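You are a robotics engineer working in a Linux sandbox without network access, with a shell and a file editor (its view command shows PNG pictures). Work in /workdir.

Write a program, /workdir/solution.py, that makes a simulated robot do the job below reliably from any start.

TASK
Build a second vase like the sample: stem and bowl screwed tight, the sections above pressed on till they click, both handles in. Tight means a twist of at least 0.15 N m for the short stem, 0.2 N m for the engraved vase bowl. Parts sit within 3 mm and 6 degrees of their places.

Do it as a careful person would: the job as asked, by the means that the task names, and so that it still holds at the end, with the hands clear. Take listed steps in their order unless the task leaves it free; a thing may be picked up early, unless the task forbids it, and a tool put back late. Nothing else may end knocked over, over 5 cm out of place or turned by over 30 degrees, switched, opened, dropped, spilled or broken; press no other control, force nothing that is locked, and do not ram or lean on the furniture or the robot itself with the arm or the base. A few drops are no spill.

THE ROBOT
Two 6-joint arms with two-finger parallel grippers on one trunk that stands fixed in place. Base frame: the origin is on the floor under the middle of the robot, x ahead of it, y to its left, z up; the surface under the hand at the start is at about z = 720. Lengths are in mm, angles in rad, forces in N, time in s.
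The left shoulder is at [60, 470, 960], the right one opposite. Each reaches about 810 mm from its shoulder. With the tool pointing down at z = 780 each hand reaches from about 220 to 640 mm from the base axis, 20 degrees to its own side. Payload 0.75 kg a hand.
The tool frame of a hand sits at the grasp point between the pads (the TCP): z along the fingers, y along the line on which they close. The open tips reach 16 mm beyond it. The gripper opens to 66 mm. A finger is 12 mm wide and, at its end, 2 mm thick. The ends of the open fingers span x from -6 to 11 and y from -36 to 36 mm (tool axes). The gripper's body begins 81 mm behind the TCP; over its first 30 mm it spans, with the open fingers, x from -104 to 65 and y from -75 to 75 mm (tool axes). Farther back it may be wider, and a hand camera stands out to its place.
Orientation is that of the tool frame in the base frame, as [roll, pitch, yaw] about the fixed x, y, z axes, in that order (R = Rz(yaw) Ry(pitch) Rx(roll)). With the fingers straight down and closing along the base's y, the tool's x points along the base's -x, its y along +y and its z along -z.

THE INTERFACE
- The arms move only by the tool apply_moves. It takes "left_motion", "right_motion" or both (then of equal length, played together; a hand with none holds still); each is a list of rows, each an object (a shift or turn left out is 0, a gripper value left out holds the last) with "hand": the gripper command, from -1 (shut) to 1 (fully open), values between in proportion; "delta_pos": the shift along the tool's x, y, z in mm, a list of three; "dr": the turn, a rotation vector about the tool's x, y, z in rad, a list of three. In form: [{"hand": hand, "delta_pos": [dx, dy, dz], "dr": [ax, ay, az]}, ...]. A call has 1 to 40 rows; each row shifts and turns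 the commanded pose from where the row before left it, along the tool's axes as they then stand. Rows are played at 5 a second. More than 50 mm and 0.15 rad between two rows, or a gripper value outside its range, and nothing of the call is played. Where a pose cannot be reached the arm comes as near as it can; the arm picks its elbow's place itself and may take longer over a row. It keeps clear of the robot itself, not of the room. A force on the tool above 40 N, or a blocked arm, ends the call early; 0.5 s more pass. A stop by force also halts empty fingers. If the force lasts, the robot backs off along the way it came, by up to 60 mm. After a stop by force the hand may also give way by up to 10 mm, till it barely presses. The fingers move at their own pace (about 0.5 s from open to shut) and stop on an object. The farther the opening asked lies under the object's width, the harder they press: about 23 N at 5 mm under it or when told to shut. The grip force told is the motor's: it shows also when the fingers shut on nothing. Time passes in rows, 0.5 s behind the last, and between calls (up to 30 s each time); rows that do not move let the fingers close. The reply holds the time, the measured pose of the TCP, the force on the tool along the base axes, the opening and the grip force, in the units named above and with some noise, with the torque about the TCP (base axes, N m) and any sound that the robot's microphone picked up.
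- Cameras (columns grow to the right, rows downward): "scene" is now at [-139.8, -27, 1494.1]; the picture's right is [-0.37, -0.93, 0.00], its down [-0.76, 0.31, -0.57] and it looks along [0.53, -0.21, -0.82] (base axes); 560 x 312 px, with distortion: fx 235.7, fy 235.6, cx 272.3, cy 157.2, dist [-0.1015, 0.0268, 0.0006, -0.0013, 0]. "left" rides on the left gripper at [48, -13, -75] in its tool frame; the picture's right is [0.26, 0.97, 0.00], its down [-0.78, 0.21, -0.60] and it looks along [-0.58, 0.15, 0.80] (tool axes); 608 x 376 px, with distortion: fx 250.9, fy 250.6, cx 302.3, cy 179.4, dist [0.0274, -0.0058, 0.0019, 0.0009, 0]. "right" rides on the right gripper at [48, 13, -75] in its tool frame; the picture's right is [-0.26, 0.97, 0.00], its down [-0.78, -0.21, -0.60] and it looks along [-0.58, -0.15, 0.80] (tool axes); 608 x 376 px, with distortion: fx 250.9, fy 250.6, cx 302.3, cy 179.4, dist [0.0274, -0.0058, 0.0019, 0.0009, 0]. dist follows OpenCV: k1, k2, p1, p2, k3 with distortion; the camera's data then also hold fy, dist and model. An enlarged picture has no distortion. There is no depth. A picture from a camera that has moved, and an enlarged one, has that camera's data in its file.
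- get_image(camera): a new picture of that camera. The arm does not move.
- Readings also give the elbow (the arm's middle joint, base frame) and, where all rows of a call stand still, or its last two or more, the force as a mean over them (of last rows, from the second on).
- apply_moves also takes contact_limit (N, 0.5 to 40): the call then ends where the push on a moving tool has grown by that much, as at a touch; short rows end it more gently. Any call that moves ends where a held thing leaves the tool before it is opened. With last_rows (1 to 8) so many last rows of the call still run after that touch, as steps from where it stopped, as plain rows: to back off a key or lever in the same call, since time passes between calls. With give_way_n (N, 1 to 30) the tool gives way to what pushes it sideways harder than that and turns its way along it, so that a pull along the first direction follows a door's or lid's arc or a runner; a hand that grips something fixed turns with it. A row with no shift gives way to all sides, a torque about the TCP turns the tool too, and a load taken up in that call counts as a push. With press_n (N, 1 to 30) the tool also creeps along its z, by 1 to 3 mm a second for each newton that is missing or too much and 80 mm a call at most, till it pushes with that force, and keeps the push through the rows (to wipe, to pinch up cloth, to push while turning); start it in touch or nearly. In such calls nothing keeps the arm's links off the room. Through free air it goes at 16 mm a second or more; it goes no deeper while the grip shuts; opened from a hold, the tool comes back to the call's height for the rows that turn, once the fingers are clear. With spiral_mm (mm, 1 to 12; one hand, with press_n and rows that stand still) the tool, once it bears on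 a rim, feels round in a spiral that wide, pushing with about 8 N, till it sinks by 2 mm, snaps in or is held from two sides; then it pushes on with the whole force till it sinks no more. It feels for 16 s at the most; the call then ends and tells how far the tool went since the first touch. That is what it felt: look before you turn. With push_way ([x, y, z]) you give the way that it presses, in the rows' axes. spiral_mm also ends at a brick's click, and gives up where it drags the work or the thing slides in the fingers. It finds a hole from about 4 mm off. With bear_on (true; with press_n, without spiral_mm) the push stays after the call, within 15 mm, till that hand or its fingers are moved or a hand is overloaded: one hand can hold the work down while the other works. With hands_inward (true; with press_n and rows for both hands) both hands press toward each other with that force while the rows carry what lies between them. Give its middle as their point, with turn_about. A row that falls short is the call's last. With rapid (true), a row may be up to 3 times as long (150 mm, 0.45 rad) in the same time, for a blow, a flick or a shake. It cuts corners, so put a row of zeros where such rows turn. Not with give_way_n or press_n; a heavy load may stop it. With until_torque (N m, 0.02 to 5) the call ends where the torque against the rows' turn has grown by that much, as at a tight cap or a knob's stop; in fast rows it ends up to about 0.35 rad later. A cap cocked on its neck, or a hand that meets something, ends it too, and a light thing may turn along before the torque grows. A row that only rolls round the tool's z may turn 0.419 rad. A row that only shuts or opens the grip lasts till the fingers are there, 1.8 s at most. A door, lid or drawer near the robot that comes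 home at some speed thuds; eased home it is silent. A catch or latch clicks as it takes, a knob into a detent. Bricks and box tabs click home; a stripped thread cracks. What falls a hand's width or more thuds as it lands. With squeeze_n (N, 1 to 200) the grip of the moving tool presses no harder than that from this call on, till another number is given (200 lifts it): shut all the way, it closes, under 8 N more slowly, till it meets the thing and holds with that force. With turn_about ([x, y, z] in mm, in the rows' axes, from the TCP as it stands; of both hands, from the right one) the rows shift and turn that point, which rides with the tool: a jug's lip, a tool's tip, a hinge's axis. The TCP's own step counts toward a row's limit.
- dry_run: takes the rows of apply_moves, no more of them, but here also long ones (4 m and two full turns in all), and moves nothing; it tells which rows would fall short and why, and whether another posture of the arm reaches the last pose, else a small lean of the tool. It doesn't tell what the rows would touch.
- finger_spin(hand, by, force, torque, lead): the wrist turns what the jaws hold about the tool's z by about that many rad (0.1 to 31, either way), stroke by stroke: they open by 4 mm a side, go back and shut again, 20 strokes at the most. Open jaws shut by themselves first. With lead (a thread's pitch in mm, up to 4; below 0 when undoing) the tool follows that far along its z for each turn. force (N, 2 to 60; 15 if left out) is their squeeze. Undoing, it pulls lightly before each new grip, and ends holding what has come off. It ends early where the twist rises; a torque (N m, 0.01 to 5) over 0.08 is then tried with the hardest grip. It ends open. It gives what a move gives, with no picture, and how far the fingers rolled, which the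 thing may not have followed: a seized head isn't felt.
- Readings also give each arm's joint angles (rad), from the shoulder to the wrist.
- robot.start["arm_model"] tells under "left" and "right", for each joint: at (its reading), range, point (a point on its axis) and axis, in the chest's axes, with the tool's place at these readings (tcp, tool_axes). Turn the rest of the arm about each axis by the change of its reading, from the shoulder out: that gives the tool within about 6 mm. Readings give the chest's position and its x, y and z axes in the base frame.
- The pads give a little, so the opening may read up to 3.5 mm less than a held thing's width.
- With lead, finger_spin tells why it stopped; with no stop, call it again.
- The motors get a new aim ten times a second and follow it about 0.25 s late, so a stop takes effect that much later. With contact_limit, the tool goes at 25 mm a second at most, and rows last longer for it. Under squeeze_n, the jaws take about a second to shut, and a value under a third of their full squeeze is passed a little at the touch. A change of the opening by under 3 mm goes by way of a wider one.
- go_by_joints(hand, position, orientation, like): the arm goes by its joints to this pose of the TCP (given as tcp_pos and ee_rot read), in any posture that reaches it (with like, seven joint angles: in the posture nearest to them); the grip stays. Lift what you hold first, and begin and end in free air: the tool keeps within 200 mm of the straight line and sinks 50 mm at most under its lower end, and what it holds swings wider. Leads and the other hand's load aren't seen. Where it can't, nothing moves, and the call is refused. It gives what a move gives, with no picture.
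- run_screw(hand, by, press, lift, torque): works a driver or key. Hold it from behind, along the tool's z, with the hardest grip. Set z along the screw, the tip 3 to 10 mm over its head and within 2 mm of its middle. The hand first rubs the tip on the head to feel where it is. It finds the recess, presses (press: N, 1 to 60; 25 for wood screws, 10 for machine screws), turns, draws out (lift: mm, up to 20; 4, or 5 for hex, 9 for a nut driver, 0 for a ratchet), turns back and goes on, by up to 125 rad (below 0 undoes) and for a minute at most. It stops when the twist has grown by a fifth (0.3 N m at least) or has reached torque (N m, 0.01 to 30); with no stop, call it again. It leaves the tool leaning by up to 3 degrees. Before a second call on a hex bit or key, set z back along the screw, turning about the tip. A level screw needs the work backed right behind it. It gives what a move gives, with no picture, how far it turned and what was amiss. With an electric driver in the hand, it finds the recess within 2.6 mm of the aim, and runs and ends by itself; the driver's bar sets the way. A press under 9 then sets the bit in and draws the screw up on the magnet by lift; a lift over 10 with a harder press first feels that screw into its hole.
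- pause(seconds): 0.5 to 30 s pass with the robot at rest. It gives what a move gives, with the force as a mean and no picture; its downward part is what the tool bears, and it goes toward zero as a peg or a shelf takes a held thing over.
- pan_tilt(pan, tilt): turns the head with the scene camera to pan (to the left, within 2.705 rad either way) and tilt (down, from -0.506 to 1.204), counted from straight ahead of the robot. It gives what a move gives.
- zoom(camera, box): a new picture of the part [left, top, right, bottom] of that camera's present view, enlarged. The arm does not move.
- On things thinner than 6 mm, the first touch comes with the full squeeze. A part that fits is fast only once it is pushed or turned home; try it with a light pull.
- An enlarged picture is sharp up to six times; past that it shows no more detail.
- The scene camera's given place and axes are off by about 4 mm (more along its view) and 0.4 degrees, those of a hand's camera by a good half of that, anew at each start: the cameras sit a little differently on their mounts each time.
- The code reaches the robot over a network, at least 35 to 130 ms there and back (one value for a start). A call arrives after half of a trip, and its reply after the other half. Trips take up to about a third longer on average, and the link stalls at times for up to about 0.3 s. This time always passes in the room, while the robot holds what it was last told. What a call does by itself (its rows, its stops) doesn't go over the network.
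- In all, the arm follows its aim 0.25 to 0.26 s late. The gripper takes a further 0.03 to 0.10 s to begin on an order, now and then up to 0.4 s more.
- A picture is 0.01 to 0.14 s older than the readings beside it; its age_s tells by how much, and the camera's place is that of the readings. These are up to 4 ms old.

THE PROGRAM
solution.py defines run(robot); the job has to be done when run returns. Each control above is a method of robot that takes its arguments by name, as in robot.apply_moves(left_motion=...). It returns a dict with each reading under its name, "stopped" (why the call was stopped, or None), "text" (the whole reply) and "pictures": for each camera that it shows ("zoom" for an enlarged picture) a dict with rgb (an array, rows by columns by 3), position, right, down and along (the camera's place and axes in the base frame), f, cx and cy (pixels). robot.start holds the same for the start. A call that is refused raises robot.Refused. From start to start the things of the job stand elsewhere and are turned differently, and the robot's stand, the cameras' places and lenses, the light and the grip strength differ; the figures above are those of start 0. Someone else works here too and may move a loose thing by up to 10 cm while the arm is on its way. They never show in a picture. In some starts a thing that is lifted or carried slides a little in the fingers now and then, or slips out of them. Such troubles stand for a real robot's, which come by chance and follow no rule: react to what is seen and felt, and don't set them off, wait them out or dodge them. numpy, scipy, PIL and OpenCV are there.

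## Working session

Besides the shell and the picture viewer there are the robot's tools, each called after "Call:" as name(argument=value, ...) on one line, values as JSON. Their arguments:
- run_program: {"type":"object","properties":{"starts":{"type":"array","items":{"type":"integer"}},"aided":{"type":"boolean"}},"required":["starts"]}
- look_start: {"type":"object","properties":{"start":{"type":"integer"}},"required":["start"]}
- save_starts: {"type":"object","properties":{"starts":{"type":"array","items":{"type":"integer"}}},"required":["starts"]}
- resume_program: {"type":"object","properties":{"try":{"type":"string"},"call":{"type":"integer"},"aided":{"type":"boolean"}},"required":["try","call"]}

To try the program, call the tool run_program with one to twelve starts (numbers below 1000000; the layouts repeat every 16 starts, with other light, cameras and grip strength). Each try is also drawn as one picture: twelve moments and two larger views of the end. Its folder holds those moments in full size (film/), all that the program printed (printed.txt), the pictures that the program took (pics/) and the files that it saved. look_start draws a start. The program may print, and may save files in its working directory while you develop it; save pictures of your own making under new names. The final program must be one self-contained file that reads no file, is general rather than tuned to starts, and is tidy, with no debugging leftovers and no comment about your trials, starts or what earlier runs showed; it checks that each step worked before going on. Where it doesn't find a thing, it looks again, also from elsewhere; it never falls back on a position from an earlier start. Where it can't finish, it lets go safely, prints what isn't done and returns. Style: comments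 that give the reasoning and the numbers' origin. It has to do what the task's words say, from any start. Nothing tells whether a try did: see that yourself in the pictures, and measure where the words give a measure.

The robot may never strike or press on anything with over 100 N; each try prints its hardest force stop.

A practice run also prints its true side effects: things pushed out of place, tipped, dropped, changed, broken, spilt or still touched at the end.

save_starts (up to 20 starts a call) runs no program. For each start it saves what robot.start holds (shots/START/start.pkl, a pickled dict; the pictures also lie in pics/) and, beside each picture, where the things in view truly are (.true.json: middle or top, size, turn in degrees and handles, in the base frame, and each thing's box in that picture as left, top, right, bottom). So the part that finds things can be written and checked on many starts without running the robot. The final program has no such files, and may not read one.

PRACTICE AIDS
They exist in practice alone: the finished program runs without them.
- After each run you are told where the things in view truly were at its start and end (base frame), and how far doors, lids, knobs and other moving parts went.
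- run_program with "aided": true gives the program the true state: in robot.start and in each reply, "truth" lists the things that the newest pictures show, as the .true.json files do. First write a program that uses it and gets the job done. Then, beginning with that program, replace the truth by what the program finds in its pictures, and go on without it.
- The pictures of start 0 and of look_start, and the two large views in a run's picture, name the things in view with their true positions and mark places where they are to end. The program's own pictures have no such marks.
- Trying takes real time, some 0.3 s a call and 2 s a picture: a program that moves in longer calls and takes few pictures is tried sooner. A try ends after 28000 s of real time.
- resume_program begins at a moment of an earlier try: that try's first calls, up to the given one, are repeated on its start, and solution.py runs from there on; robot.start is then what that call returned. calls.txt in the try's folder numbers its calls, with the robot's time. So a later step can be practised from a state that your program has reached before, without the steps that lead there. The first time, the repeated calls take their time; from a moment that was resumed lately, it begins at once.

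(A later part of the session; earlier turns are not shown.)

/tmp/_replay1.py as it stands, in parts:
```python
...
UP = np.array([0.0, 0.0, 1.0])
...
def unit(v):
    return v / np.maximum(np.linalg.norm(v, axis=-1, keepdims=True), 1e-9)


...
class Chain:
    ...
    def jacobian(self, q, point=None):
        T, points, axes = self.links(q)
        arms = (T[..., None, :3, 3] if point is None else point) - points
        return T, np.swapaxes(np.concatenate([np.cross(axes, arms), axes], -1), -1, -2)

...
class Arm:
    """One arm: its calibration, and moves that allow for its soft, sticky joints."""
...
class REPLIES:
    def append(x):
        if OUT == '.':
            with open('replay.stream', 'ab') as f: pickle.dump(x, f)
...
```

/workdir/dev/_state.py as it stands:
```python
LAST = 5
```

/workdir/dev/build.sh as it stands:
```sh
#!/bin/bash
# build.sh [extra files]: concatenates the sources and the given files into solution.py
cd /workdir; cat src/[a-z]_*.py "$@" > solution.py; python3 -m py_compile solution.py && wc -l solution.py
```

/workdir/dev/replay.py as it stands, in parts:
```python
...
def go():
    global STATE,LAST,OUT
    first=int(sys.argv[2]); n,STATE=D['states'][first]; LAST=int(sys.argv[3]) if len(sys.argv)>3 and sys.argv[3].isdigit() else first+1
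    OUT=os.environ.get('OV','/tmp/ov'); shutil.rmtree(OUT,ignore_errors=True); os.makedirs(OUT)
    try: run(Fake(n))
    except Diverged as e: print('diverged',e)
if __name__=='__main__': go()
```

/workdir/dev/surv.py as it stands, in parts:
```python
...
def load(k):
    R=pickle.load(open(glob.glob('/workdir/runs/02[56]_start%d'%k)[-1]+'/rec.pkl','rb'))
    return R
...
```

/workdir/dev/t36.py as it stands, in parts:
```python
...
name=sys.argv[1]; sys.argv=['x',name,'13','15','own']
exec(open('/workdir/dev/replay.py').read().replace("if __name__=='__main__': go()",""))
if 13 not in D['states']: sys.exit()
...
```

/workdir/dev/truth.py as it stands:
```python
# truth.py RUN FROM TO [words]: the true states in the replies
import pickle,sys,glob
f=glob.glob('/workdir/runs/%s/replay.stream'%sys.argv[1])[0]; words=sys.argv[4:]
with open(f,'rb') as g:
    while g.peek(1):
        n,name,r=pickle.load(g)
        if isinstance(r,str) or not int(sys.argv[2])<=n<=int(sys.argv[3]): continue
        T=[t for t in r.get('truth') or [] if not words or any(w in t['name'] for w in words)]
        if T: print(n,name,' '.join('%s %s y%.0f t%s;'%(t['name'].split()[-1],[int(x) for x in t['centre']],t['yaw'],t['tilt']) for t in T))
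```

```bash
cd /workdir/dev; python3 - <<'E'
import pickle,cv2,numpy as np
ims=[]
for run,ks in (('032_start42',(644,662,694)),('032_start45',(698,724,747))):
    with open('/workdir/runs/%s/replay.stream'%run,'rb') as g:
        while g.peek(1):
            n,name,r=pickle.load(g)
            if n in ks:
                p=list(r['pictures'].values())[0]; im=cv2.imdecode(p['rgb'],1)[:,:,::-1]
                if p['down'][2]>0: im=im[::-1,::-1]
                ims.append(cv2.resize(np.ascontiguousarray(im[140:260,245:345]),None,fx=4,fy=4,interpolation=cv2.INTER_CUBIC))
cv2.imwrite('/workdir/pics/m.png',np.vstack([np.hstack(ims[:3]),np.hstack(ims[3:])]))
E
```

```text
(no output)
```

View /workdir/pics/m.png

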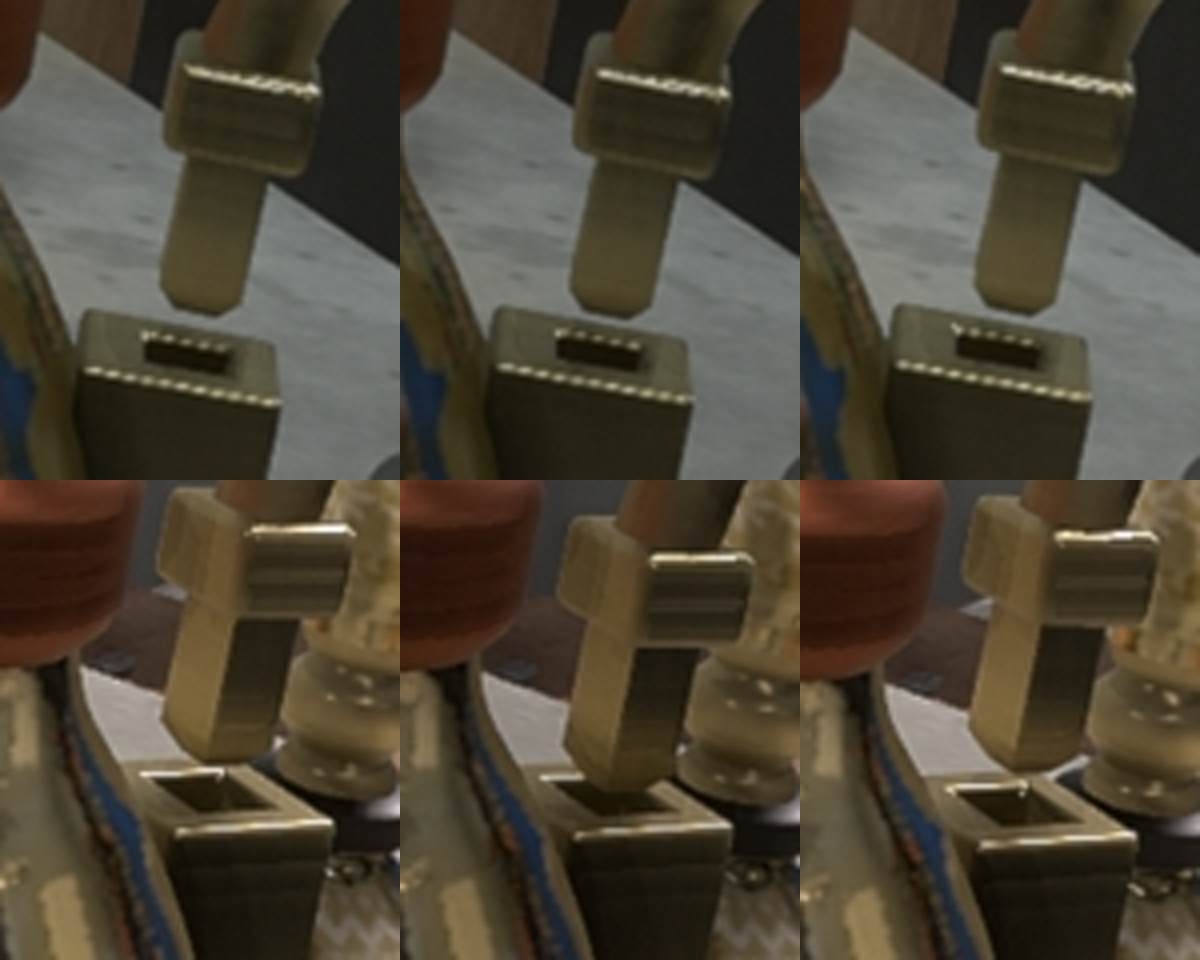

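```bash
cat /tmp/bash_jobs.1000/aca663ba2547/stdout | sed 's/_start/s/' | cut -c1-170
```

```text
029s10 677 ok  dir  -2 ( 0.05 -0.38 15.0) (-0.18 -0.55 10.2) (-0.17 -0.77  4.4) ( 0.04 -0.65  0.6) end ( 0.04 -0.65  0.6) seen (-0.01 -0.87  0.2)
029s10 795 ok  dir   1 (-0.13 -0.31 15.6) ( 0.35 -0.12  8.4) (-0.22 -0.34  4.0) (-0.00 -0.11  0.3) end (-0.00 -0.11  0.3) seen (-0.02 -0.87 -0.2)
029s13 717 ok  dir   1 ( 0.12 -0.19 15.0) (-0.27 -0.19 10.4) (-1.50 -0.06  3.8) (-1.70 -0.41  1.3) (-1.65 -0.09  0.3) end (-1.65 -0.09  0.3) seen ( 0.47 -0.23 -0.4)
029s13 810 ok  dir   0 (-0.27 -0.25 15.7) (-0.64 -0.66 10.7) (-2.21 -0.46  5.9) (-2.44 -0.41  1.3) (-2.42 -0.41  1.3) end (-2.75 -0.58  0.6) seen ( 0.78 -0.10 -0.0)
029s2 605 ok  dir   1 ( 0.09 -0.10 16.2) ( 0.32 -0.44 11.5) (-0.02  0.20  8.6) ( 0.27 -0.06  2.8) ( 0.20 -0.05  0.4) end ( 0.20 -0.05  0.4) seen ( 0.18  0.04  0.2)
029s2 701 ok  dir   1 ( 0.38  0.20 17.0) ( 0.24 -0.13 10.3) ( 0.46 -0.23  4.3) ( 0.72 -0.41 -0.1) end ( 0.72 -0.41 -0.1) seen ( 0.70 -1.36 -0.8)
029s3 581 ok  dir   1 ( 0.43  0.06 12.7) ( 0.51  0.23  8.6) ( 0.14  0.30  2.8) ( 0.02  0.18  0.1) end ( 0.02  0.18  0.1) seen ( 0.01  0.11 -0.2)
029s3 674 ok  dir   8 (-0.17  0.37 13.7) ( 0.05  0.39  7.7) ( 0.20  0.52  3.5) (-0.23  0.09  1.0) (-0.28  0.10  0.7) end (-0.28  0.10  0.7) seen (-0.38 -1.61  0.2)
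029s7 883 ok  dir   0 (-0.19  0.13 16.2) (-1.10  0.00 12.9) (-0.50 -0.10  6.9) (-0.60  0.14  1.7) (-0.63 -0.09  0.7) end (-0.63 -0.09  0.7) seen (-0.05 -0.31 -0.4)
029s8 627 ok  dir   2 (-0.08 -0.13 15.2) (-0.20 -0.08 11.2) (-0.38 -0.17  6.0) (-0.29 -0.34  1.0) (-0.44 -0.33  0.6) end (-0.44 -0.33  0.6) seen ( 0.13 -0.90  0.7)
029s8 698 ok  dir   1 ( 0.14  0.19 14.4) ( 0.40 -0.25  8.0) ( 0.38 -0.50  2.6) ( 0.06 -0.60  0.3) end ( 0.06 -0.60  0.3) seen ( 0.35 -0.28 -0.3)
029s9 664 ok  dir  -0 ( 0.02 -0.44 14.3) (-0.26 -0.52 10.2) (-0.71 -0.68  3.6) (-0.85 -0.60  0.5) end (-0.85 -0.60  0.5) seen (-0.33 -0.02  0.1)
029s9 738 ok  dir   2 (-0.08 -0.21 12.9) (-0.05 -0.90  5.8) (-0.19 -0.82  2.0) ( 0.16 -1.00  0.5) end ( 0.16 -1.00  0.5) seen (-0.08 -0.48  0.8)
031s0 773 ok  dir   2 ( 0.02 -0.23 14.2) (-0.49 -0.63 11.2) (-1.43 -0.55 10.9) (-2.86 -0.54 10.7) (-2.46  0.13  7.1) end (-2.55  0.04  0.4) seen ( 0.34 -0.19 -0.5)
031s0 856 BAD dir   1 (-0.08 -0.11 16.2) ( 0.64 -0.40 13.4) ( 0.48 -0.26 12.2) (-0.19 -0.62 10.7) (-0.91 -0.59 10.7) end (-0.91 -0.59 10.7)
031s0 889 ok  dir   1 (-0.12  0.36 16.4) ( 0.39  0.18 12.6) ( 0.59  0.15  8.1) ( 0.67  0.08  5.5) ( 0.75 -0.07  3.1) end ( 0.85 -0.21  0.5) seen ( 0.36 -0.09 -0.3)
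031s1 742 ok  dir   0 ( 0.33 -0.19 15.0) ( 0.39 -0.47 11.7) ( 0.63 -0.14  7.7) ( 0.28 -0.19  7.2) ( 0.51 -0.15  4.2) end ( 0.41 -0.11  0.3) seen (-0.07 -0.51 -0.5)
031s11 643 BAD dir   1 ( 0.07 -0.09 14.9) ( 0.47 -0.82 13.6) ( 0.75 -0.75 11.1) ( 0.49 -0.64 10.5) (-0.29 -0.55 10.6) end (-0.29 -0.55 10.6)
031s11 672 BAD dir   1 (-0.03 -0.40 15.4) ( 1.05 -1.10 13.6) (-0.02 -1.23 14.0) (-0.56 -0.95 12.7) end (-0.56 -0.95 12.7)
031s11 689 BAD dir   1 (-0.31  0.28 16.5) (-0.22 -0.06 14.8) (-0.26 -0.25 13.0) (-0.39 -0.28 11.3) (-0.34 -0.27 11.3) end (-0.34 -0.27 11.3)
031s11 715 BAD dir   1 (-0.14 -0.21 16.4) (-0.23 -0.56 14.8) (-0.08 -0.83 11.5) (-0.64 -0.79 11.2) (-0.53 -0.83 10.8) end (-0.53 -0.83 10.8)
031s11 767 ok  dir   1 (-0.13 -0.24 15.9) ( 0.11 -0.47 10.7) (-0.51 -0.45 10.5) (-1.12 -0.36  7.0) (-1.03 -0.43  4.2) end (-1.07 -0.52  0.1) seen ( 0.32 -0.08 -0.1)
031s11 889 ok  dir   6 ( 0.26  0.29 14.8) ( 0.46 -0.09 12.1) ( 0.57 -0.22  9.7) ( 0.60  0.08  6.7) ( 0.73 -0.03  4.5) end ( 0.83 -0.24  0.5) seen ( 0.33 -0.31 -0.1)
031s14 644 ok  dir   0 (-0.02  0.12 14.4) ( 0.14 -0.04 12.2) ( 0.08 -0.12 10.5) ( 0.24 -0.07  7.2) ( 0.10 -0.02  5.3) end ( 0.25 -0.07  0.4) seen ( 0.25  0.07 -0.2)
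031s14 718 ok  dir   3 (-0.05  0.01 16.3) (-0.97 -0.12 15.1) (-0.60 -0.29 12.3) (-0.28 -0.05  8.8) (-0.06  0.03  7.2) end (-0.24  0.10  0.1) seen (-0.35 -1.59 -0.1)
031s2 638 BAD dir   1 (-0.05 -0.32 15.7) (-0.29 -1.15 12.6) (-0.84 -1.09 10.8) (-2.01 -0.86 10.6) (-2.24 -0.72 10.4) end (-2.24 -0.72 10.4)
031s2 663 ok  dir   1 (-0.20  0.02 14.9) ( 0.01 -0.34 12.9) ( 0.20 -0.44  9.9) ( 0.24 -0.37  6.6) (-0.06 -0.33  6.2) end (-0.05 -0.23 -0.4) seen ( 0.23 -0.35 -0.2)
031s2 783 BAD dir  12 (-0.28 -0.05 17.1) (-0.65 -0.60 14.2) (-0.34 -0.74 12.2) (-1.23 -0.40 11.2) (-2.17 -0.01 11.1) end (-3.41  0.68 10.7)
031s2 812 BAD dir  12 (-0.20  0.15 15.1) (-0.38 -0.77 12.2) (-0.72 -0.73 10.9) (-1.13 -0.44 10.8) (-2.48 -0.17 10.8) end (-2.48 -0.17 10.8)
031s2 842 ok  dir  12 ( 0.02  0.19 13.8) ( 0.26 -0.51 11.1) (-0.21 -0.21 10.3) (-1.04  0.02 10.3) (-0.38  0.11  3.8) end (-0.48  0.03  0.8) seen ( 0.20 -0.26  0.8)
031s6 625 ok  dir   0 ( 0.15 -0.21 14.9) (-0.02 -0.74 12.7) (-0.25 -0.86 11.0) (-1.56 -0.68 10.5) (-1.58 -0.35  7.3) end (-1.57 -0.18  0.7) seen ( 0.36 -0.23  0.3)
031s7 614 ok  dir   1 ( 0.14 -0.15 16.0) ( 0.13 -0.12 14.9) (-0.08 -0.41 13.1) (-0.44 -0.17 11.2) (-1.28 -0.07  9.3) end (-1.36  0.02  0.7) seen ( 0.21 -0.22 -0.0)
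031s7 715 ok  dir  17 (-0.11  0.42 13.6) ( 0.22 -0.17 10.6) ( 0.52 -0.22  7.9) ( 0.20  0.01  5.8) ( 0.26  0.08  4.7) end ( 0.18  0.17  0.7) seen (-0.88 -1.62  0.2)
031s8 908 ok  dir   1 (-0.09  0.44 14.3) (-0.36  0.13 10.9) (-0.54  0.04  9.7) (-0.58  0.18  6.9) (-0.63  0.34  2.8) end (-0.34  0.51  0.2) seen ( 0.21  0.11 -0.2)
031s8 965 ok  dir   9 ( 0.26 -0.10 13.9) ( 0.59 -0.61 10.3) ( 0.39 -0.47  9.2) ( 0.44 -0.26  7.9) ( 0.43 -0.40  6.2) end ( 0.88 -0.57  0.3) seen ( 0.33 -0.26  0.3)
032s12 904 ok  dir   1 (-0.11 -0.02 14.5) ( 0.37 -0.14 12.3) ( 0.39 -0.29 10.6) (-0.08 -0.24  7.9) ( 0.02 -0.16  3.8) end (-0.02 -0.20  0.9) seen (-0.23 -0.21  0.3)
032s12 981 ok  dir   4 ( 0.09 -0.22 14.1) (-0.47 -0.50 12.0) (-0.87 -0.28 10.4) (-0.55 -0.41  7.2) (-0.78 -0.24  4.9) end (-0.62 -0.27  0.7) seen (-0.15 -1.16  0.8)
032s33 778 ok  dir   2 ( 0.08 -0.35 15.0) (-0.37 -0.64 13.0) ( 0.02 -0.78 10.4) (-0.68 -0.73 10.4) (-0.20 -0.47  6.2) end (-0.58 -0.71 -0.1) seen ( 0.02 -0.87 -0.3)
032s33 900 ok  dir   4 (-0.35 -0.12 15.3) (-1.26 -0.18 13.4) (-0.12 -0.43  9.8) (-0.10 -0.32  8.6) (-0.41 -0.13  5.9) end (-0.62 -0.36  0.2) seen (-0.35 -1.08 -0.1)
032s38 702 BAD dir   1 (-0.12  0.09 16.2) ( 0.02 -0.04 13.5) ( 0.01 -0.52 11.2) (-1.08 -0.51 10.8) (-2.24 -0.38 10.6) end (-2.24 -0.38 10.6)
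032s38 718 BAD dir   2 (-0.02 -0.34 13.6) (-1.55 -0.80 13.3) (-2.18 -0.79 12.2) (-3.96 -0.73 12.2) end (-3.96 -0.73 12.2)
032s38 750 ok  dir   2 (-0.15 -0.11 16.7) (-0.32 -0.52 14.1) ( 0.02 -0.56 11.0) (-1.12 -0.37 10.8) (-2.09 -0.31 10.7) end (-1.52 -0.41  0.9) seen ( 0.12 -0.93  0.1)
032s38 845 ok  dir  12 ( 0.07 -0.00 15.1) ( 0.04 -0.01 13.5) ( 0.12 -0.09 11.5) ( 0.54 -0.08  8.3) (-0.27 -0.13  6.5) end (-0.09 -0.15  0.3) seen ( 0.41  0.27 -0.3)
032s39 608 ok  dir   1 ( 0.17 -0.37 12.7) (-0.42 -0.19 10.7) (-1.19 -0.14 10.6) (-1.12 -0.11  7.6) (-1.18 -0.29  3.7) end (-0.96 -0.17  0.2) seen ( 0.09 -0.62 -0.4)
032s39 692 ok  dir   3 (-0.24 -0.08 14.4) (-0.09  0.02 10.8) (-0.15 -0.31  9.3) (-0.22 -0.35  6.5) ( 0.19 -0.23  4.1) end ( 0.02 -0.55  0.3) seen ( 0.51 -0.13 -0.3)
032s41 698 ok  dir   1 ( 0.03 -0.17 13.3) ( 0.29 -0.39 11.5) (-0.28 -0.45 10.6) (-0.48 -0.37  6.4) (-0.77 -0.63  4.8) end (-0.44 -0.54  0.7) seen (-0.20 -0.81  0.1)
032s41 769 ok  dir  11 ( 0.03 -0.20 14.6) (-0.78 -0.63 12.1) (-0.38 -0.76 10.5) (-1.31 -0.68 10.4) (-1.36 -0.26  7.4) end (-1.49 -0.57  0.2) seen ( 0.42 -0.02 -0.3)
032s42 644 BAD dir  -0 (-0.13  0.06 15.5) ( 0.24 -0.10 12.2) (-0.67 -0.17 10.3) (-1.58 -0.03 10.3) (-2.43  0.16 10.2) end (-2.43  0.16 10.2)
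032s42 662 BAD dir  -0 (-0.16 -0.34 15.2) (-0.32 -0.57 14.2) ( 0.26 -0.47 11.5) (-0.79 -0.09 10.8) (-2.10 -0.18 10.8) end (-2.10 -0.18 10.8)
032s42 694 BAD dir  -0 ( 0.15 -0.01 15.3) (-0.18 -0.55 13.2) (-0.19 -0.53 11.0) (-1.25 -0.32 10.8) (-2.15 -0.49 10.7) end (-2.15 -0.49 10.7)
032s42 712 BAD dir  -1 (-0.18 -0.00 13.3) (-0.90 -0.27 12.4) (-0.90 -0.09 10.9) (-1.75 -0.18 10.7) end (-1.75 -0.18 10.7)
032s42 736 BAD dir  -1 (-0.26  0.00 16.2) ( 0.45 -0.12 13.7) ( 0.42 -0.25 11.1) (-0.62 -0.07 10.7) (-1.22  0.23 10.7) end (-1.22  0.23 10.7)
032s42 801 BAD dir  -1 ( 0.23  0.31 14.9) (-0.52  0.02 12.3) (-1.26 -0.14 11.2) (-1.61 -0.14 11.0) (-2.57 -0.25 10.8) end (-2.57 -0.25 10.8)
032s42 818 BAD dir  -1 (-0.04 -0.06 14.1) (-1.35 -0.61 12.7) (-2.46 -0.66 11.7) (-3.38 -0.67 11.7) end (-3.38 -0.67 11.7)
032s42 843 BAD dir  -1 (-0.05 -0.40 13.7) (-0.74 -0.38 12.0) (-1.26 -0.72 11.2) (-1.83 -0.74 11.1) end (-1.83 -0.74 11.1)
032s42 889 BAD dir  -1 (-0.35 -0.01 14.5) (-0.04  0.01 11.9) (-0.73 -0.35 10.8) (-1.80 -0.12 10.9) (-2.63  0.08 10.7) end (-2.63  0.08 10.7)
032s45 698 BAD dir  -0 (-0.15  0.18 14.9) (-0.21 -0.69 12.4) (-0.71 -0.88 11.4) (-1.11 -0.52 11.0) (-2.44 -0.26 10.9) end (-2.44 -0.26 10.9)
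032s45 724 BAD dir   0 ( 0.23 -0.20 13.1) (-0.18 -0.68 11.4) (-0.48 -0.74 11.0) (-1.82 -1.16 10.6) end (-1.82 -1.16 10.6)
032s45 747 BAD dir   0 ( 0.10  0.07 15.3) ( 0.14 -0.95 12.7) ( 0.07 -1.15 10.9) (-0.76 -1.06 10.6) (-1.52 -1.01 10.5) end (-1.52 -1.01 10.5)
032s45 780 BAD dir   0 (-0.22 -0.05 14.6) (-0.22 -1.10 11.8) (-1.54 -1.24 11.2) (-2.12 -1.30 11.1) (-3.04 -1.28 11.0) end (-3.04 -1.28 11.0)
032s45 854 BAD dir   0 (-0.29 -0.03 15.0) ( 0.01 -0.81 12.5) (-0.50 -1.27 11.4) (-1.14 -1.50 11.4) (-2.61 -1.62 11.2) end (-2.61 -1.62 11.2)
032s45 872 BAD dir   0 (-0.28 -0.13 13.5) (-0.62 -1.24 11.7) (-1.46 -1.16 11.4) (-1.91 -1.33 11.4) end (-1.91 -1.33 11.4)
032s45 888 BAD dir   0 ( 0.19  0.30 14.2) ( 0.09 -1.89 12.5) (-0.84 -1.91 12.2) (-2.31 -1.60 12.0) end (-2.31 -1.60 12.0)
032s46 664 ok  dir   1 (-0.16 -0.21 13.7) (-0.20 -0.53 11.6) (-0.93 -0.43 10.3) (-0.73 -0.12  8.3) (-1.01 -0.38  5.2) end (-0.87 -0.51  0.8) seen ( 0.13 -0.45  0.5)
032s46 741 ok  dir  13 (-0.19 -0.37 14.0) (-0.42 -0.17 11.2) (-0.27 -0.06  8.3) (-0.51  0.01  6.7) (-0.64  0.10  4.5) end (-0.41  0.09  0.3) seen ( 0.59  0.12 -0.3)
```

```bash
cd /workdir/dev; cat > t37.py <<'E'
# t37.py RUN: joint by joint, the sideways drift in the first step of each lowering of a load
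import sys,os,io,contextlib
name=sys.argv[1]; sys.argv=['x',name,sys.argv[2],sys.argv[3],'own']
exec(open('/workdir/dev/replay.py').read().replace("if __name__=='__main__': go()",""))
overlay=lambda *a: np.zeros((4,4,3),np.uint8)
out=[]
_shift,_lower=Arm.shift,Arm.lower
cur={}
def low(s,by,stride,**k):
    if s.held is not None: cur['n']=0
    try: _lower(s,by,stride,**k)
    finally: cur.pop('n',None)
def sh(s,*a,**k):
    q,aim=s.q.copy(),s.aim.copy()
    _shift(s,*a,**k)
    if cur.get('n',9)<1:
        cur['n']+=1; J=s.chain.jacobian(q+s.offsets,s.held.place-s.base)[1][:3]; t=unit(J[:,0]); r=np.cross(t,UP)
        out.append('%s %d %s q-aim %s daim %s dq %s tang %s rad %.2f'%(name[4:],s.cell.ncalls,s.hand[0],(1000*(q-aim-s.friction[:,0])).round(1)[[0,3,5]],(1000*(s.aim-aim)).round(1)[[0,3,5]],(1000*(s.q-q)).round(1)[[0,3,5]],((t@J)*(s.q-q))[[0,3,5]],r@J@(s.q-q)))
Arm.shift,Arm.lower=sh,low
with contextlib.redirect_stdout(io.StringIO()): go()
print('\n'.join(out))
E
export OMP_NUM_THREADS=1 OPENBLAS_NUM_THREADS=1
(OV=/tmp/ov1 python3 t37.py 032_start45 9 14 > /tmp/a.txt 2>&1 & OV=/tmp/ov2 python3 t37.py 032_start42 9 14 > /tmp/b.txt 2>&1; wait); cat /tmp/a.txt /tmp/b.txt
```

```text
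start45 490 l q-aim [-5.2  3.2 -7. ] daim [-2.5  0.4 -2.5] dq [0.3 0.1 0. ] tang [0.14 0.02 0.  ] rad 0.08
start45 533 l q-aim [-5.8  0.1 -4.5] daim [-2.2  0.  -2.3] dq [0.2 0.1 0. ] tang [0.1  0.02 0.  ] rad -0.25
start45 567 l q-aim [-7.3 -0.9 -4.6] daim [-2.6 -0.4 -2.4] dq [ 2.  -0.   0.9] tang [ 0.95 -0.    0.  ] rad 0.13
start45 637 l q-aim [-4.8 -2.4 -5.9] daim [-1.7  0.1 -1.7] dq [ 0.  0. -0.] tang [ 0.  0. -0.] rad -0.13
start45 699 r q-aim [ -5.3  10.  -12.6] daim [-4.6  6.8 -9.4] dq [0.2 4.  0. ] tang [0.11 0.73 0.  ] rad 0.06
start45 725 r q-aim [-1.4 -7.4  5.8] daim [-3.3  5.1 -6.9] dq [-0.1  1.9  1.9] tang [-0.06  0.32  0.09] rad 0.41
start45 748 r q-aim [-3.1 -3.6  3.1] daim [-3.9  7.5 -9.7] dq [-0.   6.9 -3. ] tang [-0.    1.15 -0.15] rad -0.06
start45 781 r q-aim [ -6.    4.3 -12.5] daim [ -5.1   9.9 -12.7] dq [ 0.1  7.1 -4. ] tang [ 0.08  1.14 -0.21] rad -0.02
start45 855 r q-aim [-4.6  6.  -9.5] daim [ -4.9  13.5 -16.2] dq [-0.2  9.1 -6.9] tang [-0.12  1.31 -0.38] rad -0.32
start45 873 r q-aim [ -4.9  10.5 -13.1] daim [ -5.9  17.  -20.2] dq [ 0.1 10.  -7. ] tang [ 0.08  1.42 -0.39] rad 0.35
start45 889 r q-aim [ -5.5   8.4 -10.7] daim [ -5.7  19.7 -22.8] dq [  1.4  19.  -19. ] tang [ 0.81  2.48 -1.07] rad 0.11
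start42 447 l q-aim [ -5.4   0.2 -12.1] daim [-2.   0.1 -2.2] dq [-0.  0. -0.] tang [-0.01  0.   -0.  ] rad -0.84
start42 483 l q-aim [5.4 3.1 2.4] daim [1.8 0.3 1.5] dq [-0.2  0.   0.2] tang [-0.09  0.   -0.  ] rad -0.32
start42 531 l q-aim [-2.9  1.8 -6.3] daim [-1.4  0.1 -1.5] dq [-0.1 -0.1 -0. ] tang [-0.06 -0.01 -0.  ] rad -0.50
start42 570 l q-aim [-7.6  3.7 -7.8] daim [-2.4  0.1 -2.6] dq [0.3 0.1 0. ] tang [0.17 0.04 0.  ] rad 1.21
start42 645 r q-aim [-6.1  0.8 -9.1] daim [-3.   2.5 -4. ] dq [ 0.9 -1.8  0.2] tang [ 0.56 -0.39  0.01] rad -0.36
start42 663 r q-aim [-4.8 -3.9 -0.5] daim [-2.   1.6 -2.5] dq [ 0.9 -1.7  0.2] tang [ 0.55 -0.33  0.01] rad 0.16
start42 695 r q-aim [ -7.6  10.  -15.7] daim [-3.   3.  -4.4] dq [0.5 1.2 0.1] tang [0.33 0.23 0.  ] rad 0.32
start42 713 r q-aim [ -7.1   4.9 -11.2] daim [-3.2  3.4 -4.9] dq [ 0.4 -0.1  0.1] tang [ 0.28 -0.02  0.  ] rad 0.71
start42 737 r q-aim [-4.5 -1.6  0. ] daim [-2.2  2.2 -3.3] dq [0.2 0.1 0.1] tang [0.12 0.03 0.  ] rad -0.72
start42 802 r q-aim [-4.8 -3.1 -0.9] daim [-2.2  2.4 -3.4] dq [ 0.7 -1.1  1.1] tang [ 0.46 -0.21  0.06] rad 0.75
start42 819 r q-aim [-4.6 -0.8  0.7] daim [-2.   2.1 -3. ] dq [0.3 2.  0. ] tang [0.17 0.37 0.  ] rad 1.32
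start42 844 r q-aim [ -7.    3.7 -10.6] daim [-3.   3.4 -4.9] dq [ 0.3 -1.9  2. ] tang [ 0.21 -0.35  0.1 ] rad 0.68
start42 890 r q-aim [-4.  -1.4 -0.2] daim [-2.2  2.7 -3.7] dq [0. 0. 0.] tang [0.01 0.   0.  ] rad -0.33
```

```bash
cd /workdir; cat dev/resume.sh; echo; awk '$1>=515 && $1<=600' runs/032_start33/log.txt | cut -c1-200; echo; awk '$1>=470 && $1<=510' runs/032_start38/log.txt | cut -c1-200
```

```text
#!/bin/bash
# resume.sh RUN STEP [LAST]: builds solution.py to go on from that step of that run, and tells the call
cd /workdir; python3 - "$@" <<'P'
import pickle,sys,glob
run=glob.glob('runs/%s*'%sys.argv[1])[0]; n,state=pickle.load(open(run+'/replay.pkl','rb'))['states'][int(sys.argv[2])]
open('dev/_state.py','w').write('STATE = %r\nLAST = %s\n'%(state,sys.argv[3] if len(sys.argv)>3 else 99)); print(run,'call',n)
P
dev/build.sh dev/wrap.py dev/_state.py

 515 1027     observe  vase 259:0.88 top 209:0.88 fing 0.49 part 614:0.83 slid [-0.1 -0.   0.2] vase [-0.3  0.2  0.2] cam [0.6 1.8 2.9] rel [0.31 0.23] z 127.5 tilt 0.3
 518 1034 STEP 9 put on the collar real 1435
 518 1034   take collar left lean 0.15 cost 0.3
 520 1040    confirm collar True match 0.90 moved [-2.2  0.   1.1] err [4.  1.7]
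 529 1057       settle 9 calls [-2.53 -0.69 -7.95] [0.5 0.6 0.1] elbow 0.94
 529 1057  TROUBLE the hand does not come to rest over the collar seize < seize < take < fetch < add < logged
 529 1057  RECOVER
 539 1078    confirm sample True match 0.62 moved [-0.3 -0.1 -0.1] err [ 5.3 -0.9]
 539 1078    confirm block True match 0.70 moved [-0.2 -0.1  0. ] err [3.6 0.1]
 539 1078    confirm sign True match 1.05 moved [-0.2 -0.1  0. ] err [ 2.9 -0.1]
 539 1078    confirm neck True match 0.91 moved [2.2 0.6 0. ] err [6.3 2.5]
 539 1078    confirm collar True match 0.92 moved [ 2.3  0.1 -1.3] err [6.3 1.9]
 539 1078    confirm knop True match 0.83 moved [-0.6 -0.3 -0. ] err [2.7 0.1]
 539 1078    confirm foot True match 0.71 moved [-0.2  0.3 -2.6] err [4.1 1.3]
 539 1078    confirm mouth True match 0.59 moved [-0.4  0.2  0.1] err [5.1 0.4]
 539 1078   take collar left lean 0.15 cost 0.3
 542 1090    confirm collar True match 0.89 moved [-2.3 -0.2  1.7] err [4.  1.7]
 545 1095       settle 3 calls [-0.39 -0.17 -1.57] [ 0.1  0.1 -0.2] elbow 0.93
 547 1098       lower 23.6 [ 2.32 -2.06  8.9 ] F [ 0.5 -0.6  0.7]
 547 1098  TROUBLE something is in the way of the left hand lower < lower < seize < seize < take < fetch
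 547 1098  RECOVER
 555 1109    confirm sample True match 0.63 moved [-0.  0.  0.] err [ 5.3 -0.8]
 555 1109    confirm block True match 0.71 moved [-0.  0.  0.] err [3.6 0.1]
 555 1109    confirm sign True match 1.05 moved [ 0. -0. -0.] err [ 2.9 -0.1]
 555 1109    confirm neck True match 0.91 moved [-0. -0.  0.] err [6.3 2.5]
 555 1109    confirm collar True match 0.91 moved [ 2.3  0.2 -1.7] err [6.3 1.8]
 555 1109    confirm knop True match 0.83 moved [-0.1  0.   0. ] err [2.6 0.1]
 555 1109    confirm foot True match 0.71 moved [-0.2 -0.   0.2] err [4.  1.2]
 555 1109    confirm mouth True match 0.57 moved [ 0.6  0.1 -0.3] err [5.6 0.4]
 555 1109   take collar left lean 0.15 cost 0.6
 558 1121    confirm collar True match 0.87 moved [-2.4 -0.3  1.4] err [3.9 1.5]
 567 1137       settle 9 calls [-0.5  -0.12 -0.53] [0.4 0.1 0.1] elbow 0.92
 569 1140       lower 22.6 [ 1.91 -2.08  8.43] F [ 0.1 -0.6  1.8]
 569 1140  TROUBLE something is in the way of the left hand lower < lower < seize < seize < take < fetch
 569 1140  RECOVER
 578 1152    confirm sample True match 0.62 moved [ 0.1 -0.1 -0.1] err [ 5.4 -0.9]
 578 1152    confirm block True match 0.71 moved [ 0.1 -0.  -0.1] err [3.7 0.1]
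 578 1152    confirm sign True match 1.05 moved [-0.  0.  0.] err [ 2.9 -0.1]
 578 1152    confirm neck True match 0.89 moved [-0. -0.  0.] err [6.3 2.5]
 578 1152    confirm collar True match 0.90 moved [ 2.4  0.4 -1.4] err [6.3 1.8]
 578 1152    confirm knop True match 0.83 moved [-0. -0. -0.] err [2.6 0.1]
 578 1152    confirm foot True match 0.72 moved [ 0.2  0.  -0.2] err [4.1 1.2]
 578 1152    confirm mouth True match 0.55 moved [-0.3 -0.1  0.1] err [5.3 0.3]
 578 1152   take collar left lean 0.15 cost 0.5
 581 1165    confirm collar True match 0.89 moved [-2.2 -0.1  1.3] err [4.1 1.7]
 584 1170       settle 3 calls [ 0.01 -0.66 -0.98] [-0.2 -0.  -0.1] elbow 0.92
 588 1175       lower 23.0 [ 1.25 -1.65  1.52] F [ 1.3 -0.1  1.9]
 589 1177       close gap 30.9 of 30.7 hold [ 6.57  0.2  20.25]
 590 1178       skim 69 load height 12 max 204 end 201
 593 1197    watch right True moved far 239 slope 0.12
 594 1197       regard 0.94 [ 0.27  0.36 -0.42] [-0.4 -0.   0.1]
 597 1199     observe first vase 515:0.87 top 440:0.87 fing 0.51 part 345:0.93 slid [-0.1 -0.   0.1] vase [1.1 0.4 2. ] cam [-0.9  0.8  4.5] rel [-3.47  1.27] z 188.3 tilt 0.3

 470  970     observe  vase 261:0.94 top 199:0.95 fing 0.49 part 617:0.80 slid [ 0.1 -0.1  0.1] vase [-0.2  0.3 -0.2] cam [-1.7  0.1  1.4] rel [-0.01 -0.16] z 128.2 tilt 0.2
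 473  975 STEP 9 put on the collar real 1400
 473  975   take collar left lean 0.15 cost 0.3
 477  991    confirm collar True match 0.90 moved [0.5 0.1 0.1] err [-2.1  1.3]
 482 1000       settle 5 calls [-0.09  0.19 -1.37] [ 0.3  0.1 -0.1] elbow 1.04
 484 1004       lower 23.4 [ 0.78 -2.64  8.96] F [ 0.5 -1.8  1.5]
 484 1004  TROUBLE something is in the way of the left hand lower < lower < seize < seize < take < fetch
 484 1004  RECOVER
 493 1017    confirm sample True match 0.49 moved [-0.1 -0.  -0. ] err [-2.5  1.2]
 493 1017    confirm block True match 0.71 moved [-0. -0. -0.] err [-2.8  1.4]
 493 1017    confirm sign True match 1.04 moved [ 0. -0. -0.] err [-4.1  1.9]
 493 1017    confirm neck True match 0.82 moved [ 0.1  0.  -0. ] err [-2.8  1.6]
 493 1017    confirm collar True match 0.71 moved [-0.5 -0.1 -0.1] err [-2.6  1.1]
 493 1017    confirm foot True match 0.66 moved [ 1.1  1.2 -3.7] err [-1.9  2.6]
 493 1017    confirm mouth True match 0.60 moved [ 0.5 -0.  -0.8] err [-3.   2.1]
 493 1017   take collar left lean 0.15 cost 0.3
 496 1029    confirm collar True match 0.88 moved [0.7 0.2 0.1] err [-1.9  1.3]
 499 1034       settle 3 calls [-0.75 -0.54 -1.94] [-0.1 -0.2 -0.2] elbow 1.03
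 503 1040       lower 24.0 [-0.08 -1.25  0.57] F [ 0.4 -1.3  0.2]
 504 1041       close gap 30.7 of 30.7 hold [ 6.03  0.04 19.62]
 505 1043       skim 80 load height 13 max 200 end 197
 509 1065    watch right True moved far 238 slope 0.13
 510 1065       regard 0.95 [ 0.1   0.49 -0.49] [-0.2 -0.1  0.1]
```

```bash
cd /workdir; awk '$1>=38 && $1<=70' runs/032_start36/log.txt | cut -c1-260; python3 dev/truth.py 032_start36 50 56 foot;  echo; awk '$1>=430 && $1<=470' runs/032_start0/log.txt | cut -c1-260; awk '$1>=660' runs/032_start0/log.txt | cut -c1-260 | head -30
```

```text
  38  122    learn left 6 offs [-1.2  0.2  0.2  2.3 -1.3  1.6] base [ 0.9 -1.   2.9] res [1.5 1.8 2.5 1.3 1.2 2. ]
  38  122    learn right 6 offs [ 0.4 -0.  -0.  -1.1 -2.1 -1.1] base [-0.8  1.7 -2.3] res [2.1 1.2 1.7 1.6 2.  3.3]
  38  122    errors sample [10.4 -1.3] block [8.8 0.2] sign [5.3 1.8] band [7.4 0.4] bead [6.5 0.8] bowl [8.5 0.7] stem [6.7 0.5] neck [6.8 0.5] foot [6.4 0.4] collar [6.4 1. ] knop [6.1 1.2] mouth [ 6.5 -0.2] shoulder [7.4 0.3] head [-1.95 -0.11  2.4 ]
  38  122 STEP 1 prepare the site real 284
  38  122    site [383.11 115.02 720.  ] from [548.44 -59.59 719.1 ]
  38  122   take foot right lean 0.60 cost 1.6
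  41  141    confirm foot True match 0.85 moved [ 2.1 -0.5 -1.4] err [ 8.5 -0.1]
  45  147       settle 4 calls [-0.29 -0.81 -0.89] [-0.1  0.1  0.1] elbow 1.23
  48  151       lower 23.0 [0.39 1.53 0.32] F [-0.7 -0.6  1.1]
  49  153       close gap 6.8 of 7.0 hold [23.58 -1.14 35.26]
  50  154       skim 39 load height 1 max 74 end 45
  51  159 # apply_moves stopped in row 19 (right hand): the held thing left the tool; the commanded pose is now the measured one
  52  160  TROUBLE the right arm stopped: stopped in row 19 (right hand): the held thing left the tool; the commanded pose is now the measured one play < send < follow < travel < go < put
  52  160  RECOVER
  61  172    confirm sample True match 0.59 moved [-0.8  0.8  0.9] err [ 9.5 -0.5]
  61  172    confirm block True match 0.73 moved [-0.3  0.5  0.9] err [8.5 0.7]
  61  172    confirm sign True match 1.06 moved [-0.6 -0.1  0.2] err [4.7 1.7]
  61  172    confirm band True match 0.87 moved [-0.8 -0.1  1.3] err [6.6 0.3]
  61  172    confirm bead True match 0.78 moved [-0.4  0.4  0.2] err [6.1 1.3]
  61  172    confirm bowl True match 0.82 moved [-0.7 -0.1  1. ] err [7.8 0.6]
  61  172    confirm stem True match 0.84 moved [-0.7  0.2  0.2] err [5.9 0.7]
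  61  172    confirm neck True match 0.81 moved [-0.5 -0.2  0.2] err [6.3 0.3]
  61  172    confirm collar True match 0.77 moved [-0.5 -0.2  0.2] err [5.9 0.8]
  61  172    confirm knop True match 0.77 moved [-1.1  0.4 -0.2] err [4.9 1.6]
  61  172    confirm mouth True match 0.71 moved [-0.8 -0.9 -0.1] err [ 5.7 -1. ]
  61  172    confirm shoulder True match 0.65 moved [-0.4 -0.   0.3] err [7.  0.3]
  61  172    seek found [] missing ['foot']
  61  172    on top set() match 0.03
  64  186    seek found [] missing ['foot']
  66  194    seek found [] missing ['foot']
  70  212    seek found [] missing ['foot']
50 apply_moves foot [538, -64, 744] y-101 t1; bead [369, -150, 725] y7 t0;
51 apply_moves foot [490, -56, 736] y136 t127; bead [369, -150, 725] y7 t0;
52 go_by_joints foot [490, -56, 736] y136 t127; bead [369, -150, 725] y7 t0;
53 apply_moves foot [490, -56, 736] y136 t127; bead [369, -150, 725] y7 t0;
54 apply_moves foot [490, -56, 736] y136 t127; bead [369, -150, 725] y7 t0;
55 apply_moves foot [490, -56, 736] y136 t127; bead [369, -150, 725] y7 t0;
56 zoom foot [490, -56, 736] y136 t127; bead [369, -150, 725] y7 t0;

 430  895    confirm band True match 0.79 moved [ 0.5 -0.7  1.7] err [ 2.6 -2.3]
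 433  900       settle 3 calls [ 0.46 -0.02 -1.25] [ 0.1  0.2 -0.1] elbow 1.08
 438  905       lower 24.3 [-0.08 -0.9  -1.8 ] F [-2.2  2.6  0.9]
 439  907       close gap 58.4 of 58.0 hold [ 3.45 -0.4  18.24]
 440  908       skim 54 load height 17 max 40 end 40
 441  917  DROP band [491.  -8. 763.] [-0.79  0.22  0.58]
 443  921  TROUBLE dropped on purpose _dropping < add < logged
 443  921  RECOVER
 452  936    confirm sample True match 0.57 moved [ 0. -0. -0.] err [ 5.  -3.9]
 452  936    confirm block True match 0.67 moved [-0.2  0.1  0.2] err [ 3.1 -3.4]
 452  936    confirm sign True match 1.00 moved [ 0. -0. -0.] err [ 2.8 -3.3]
 452  936    confirm collar True match 0.69 moved [0.7 0.9 0.3] err [ 3.3 -2.2]
 452  936    confirm neck True match 0.79 moved [-0. -0. -0.] err [ 3.  -0.9]
 452  936    confirm foot True match 0.77 moved [-1.4  0.2 -0.8] err [ 1.2 -1.2]
 452  936    confirm knop True match 0.71 moved [ 0. -0. -0.] err [ 2.3 -2.4]
 452  936    confirm shoulder True match 0.74 moved [ 0.1 -0.  -0.1] err [ 3.4 -1. ]
 452  936    confirm mouth True match 0.64 moved [-0.  0. -0.] err [ 2.  -1.9]
 452  936    seek found [] missing ['band']
 452  936    on top set() match -0.00
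 455  952    seek found [] missing ['band']
 457  961    seek found [] missing ['band']
 461  980    seek found [] missing ['band']
 465  999    seek found [] missing ['band']
 469 1016    seek found [] missing ['band']
 661 1676    joint 2 views 0.36@175 0.35@2 0.31@175 0.15@99 0.14@87 0.07@89 0.06@90
 661 1676    seek found [('band', [524.0, -28.0, 734.0], 'tilt 175')] missing []
 661 1676   take band right lean -0.60 cost 4.0
 663 1688    confirm band True match 0.31 moved [ 0.2  3.8 -2.5] err [1.8 3.4]
 666 1693       settle 3 calls [-0.55  0.37 -1.94] [ 0.   0.2 -0.2] elbow 1.16
 671 1700       lower 41.9 [-0.36  1.46  0.31] F [-2.5 -1.2  1.1]
 672 1702       close gap 58.6 of 58.0 hold [0.09 1.21 5.14]
 673 1703   hand_over band from right
 674 1703       regard 0.30 [ 3.45 -0.41 -2.38] [ 0.4 -2.3 -0.4]
 674 1703    meeting cost 1.9 [487.81 106.64 951.76] [-0.    0.99 -0.16]
 674 1703       skim 67 load height 35 max 234 end 234
 677 1716       regard 0.33 [ 0.07  0.03 -0.18] [ 0.1 -0.6 -0.1]
 679 1725       track 0.71 [-1.53 -1.24 -0.89] [ 5.3 -5.5  0.3]
 680 1725       disagree [-1.54 -1.19 -0.87] [ 4.9 -6.   0.5] change [-1.54 -1.19 -0.87] last 0.55 [243. 181.]
 682 1731       track 0.53 [-0.18 -0.64  0.26] [ 4.6  2.1 -0.8]
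 683 1731       disagree [-1.75 -1.93 -0.67] [ 9.5 -4.  -0.6] change [-0.22 -0.74  0.19] last 0.58 [217. 151.]
 685 1735       track 0.48 [-0.6  -2.71 -1.08] [-2.3 -1.6 -3. ]
 686 1735       disagree [-2.31 -4.22 -1.45] [ 6.1 -4.4 -3.1] change [-0.57 -2.32 -0.8 ] last 0.54 [225. 157.]
 688 1740       close gap 58.8 of 58.0 hold [ 4.4   1.13 19.62]
 693 1755       regard 0.45 [-0.3  -2.16  0.31] [4.8 0.2 0.2]
 693 1755       skim 74 load height 228 max 228 end 141
 697 1777    watch right True moved far 241 slope 0.28
 698 1777       regard 0.40 [-1.41  0.83  1.75] [-3.8 -5.1 -0.1]
 701 1780     observe first vase 598:0.76 top 571:0.75 fing 0.63 part 1073:0.37 slid [0. 0. 0.] vase [-1.6 -0.8  0.5] cam [-1.4  0.3 -4.1]
 701 1780  TROUBLE the pictures do not show the vase and its part where they should be observe < observe < insert < _dropping < add < logged
 701 1780  RECOVER
 702 1782       skim 15 load height 152 max 152 end 142
 703 1785    watch right True stays far 238 slope 0.28
 704 1785       regard 0.50 [-0.03  0.02  0.22] [-0.  -0.1 -0.1]
 707 1787     observe first vase 590:0.78 top 563:0.77 fing 0.79 part 1047:0.41 slid [0. 0. 0.] vase [ 1.6 -0.9  1.2] cam [ 0.3  0.8 -0.5]
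```

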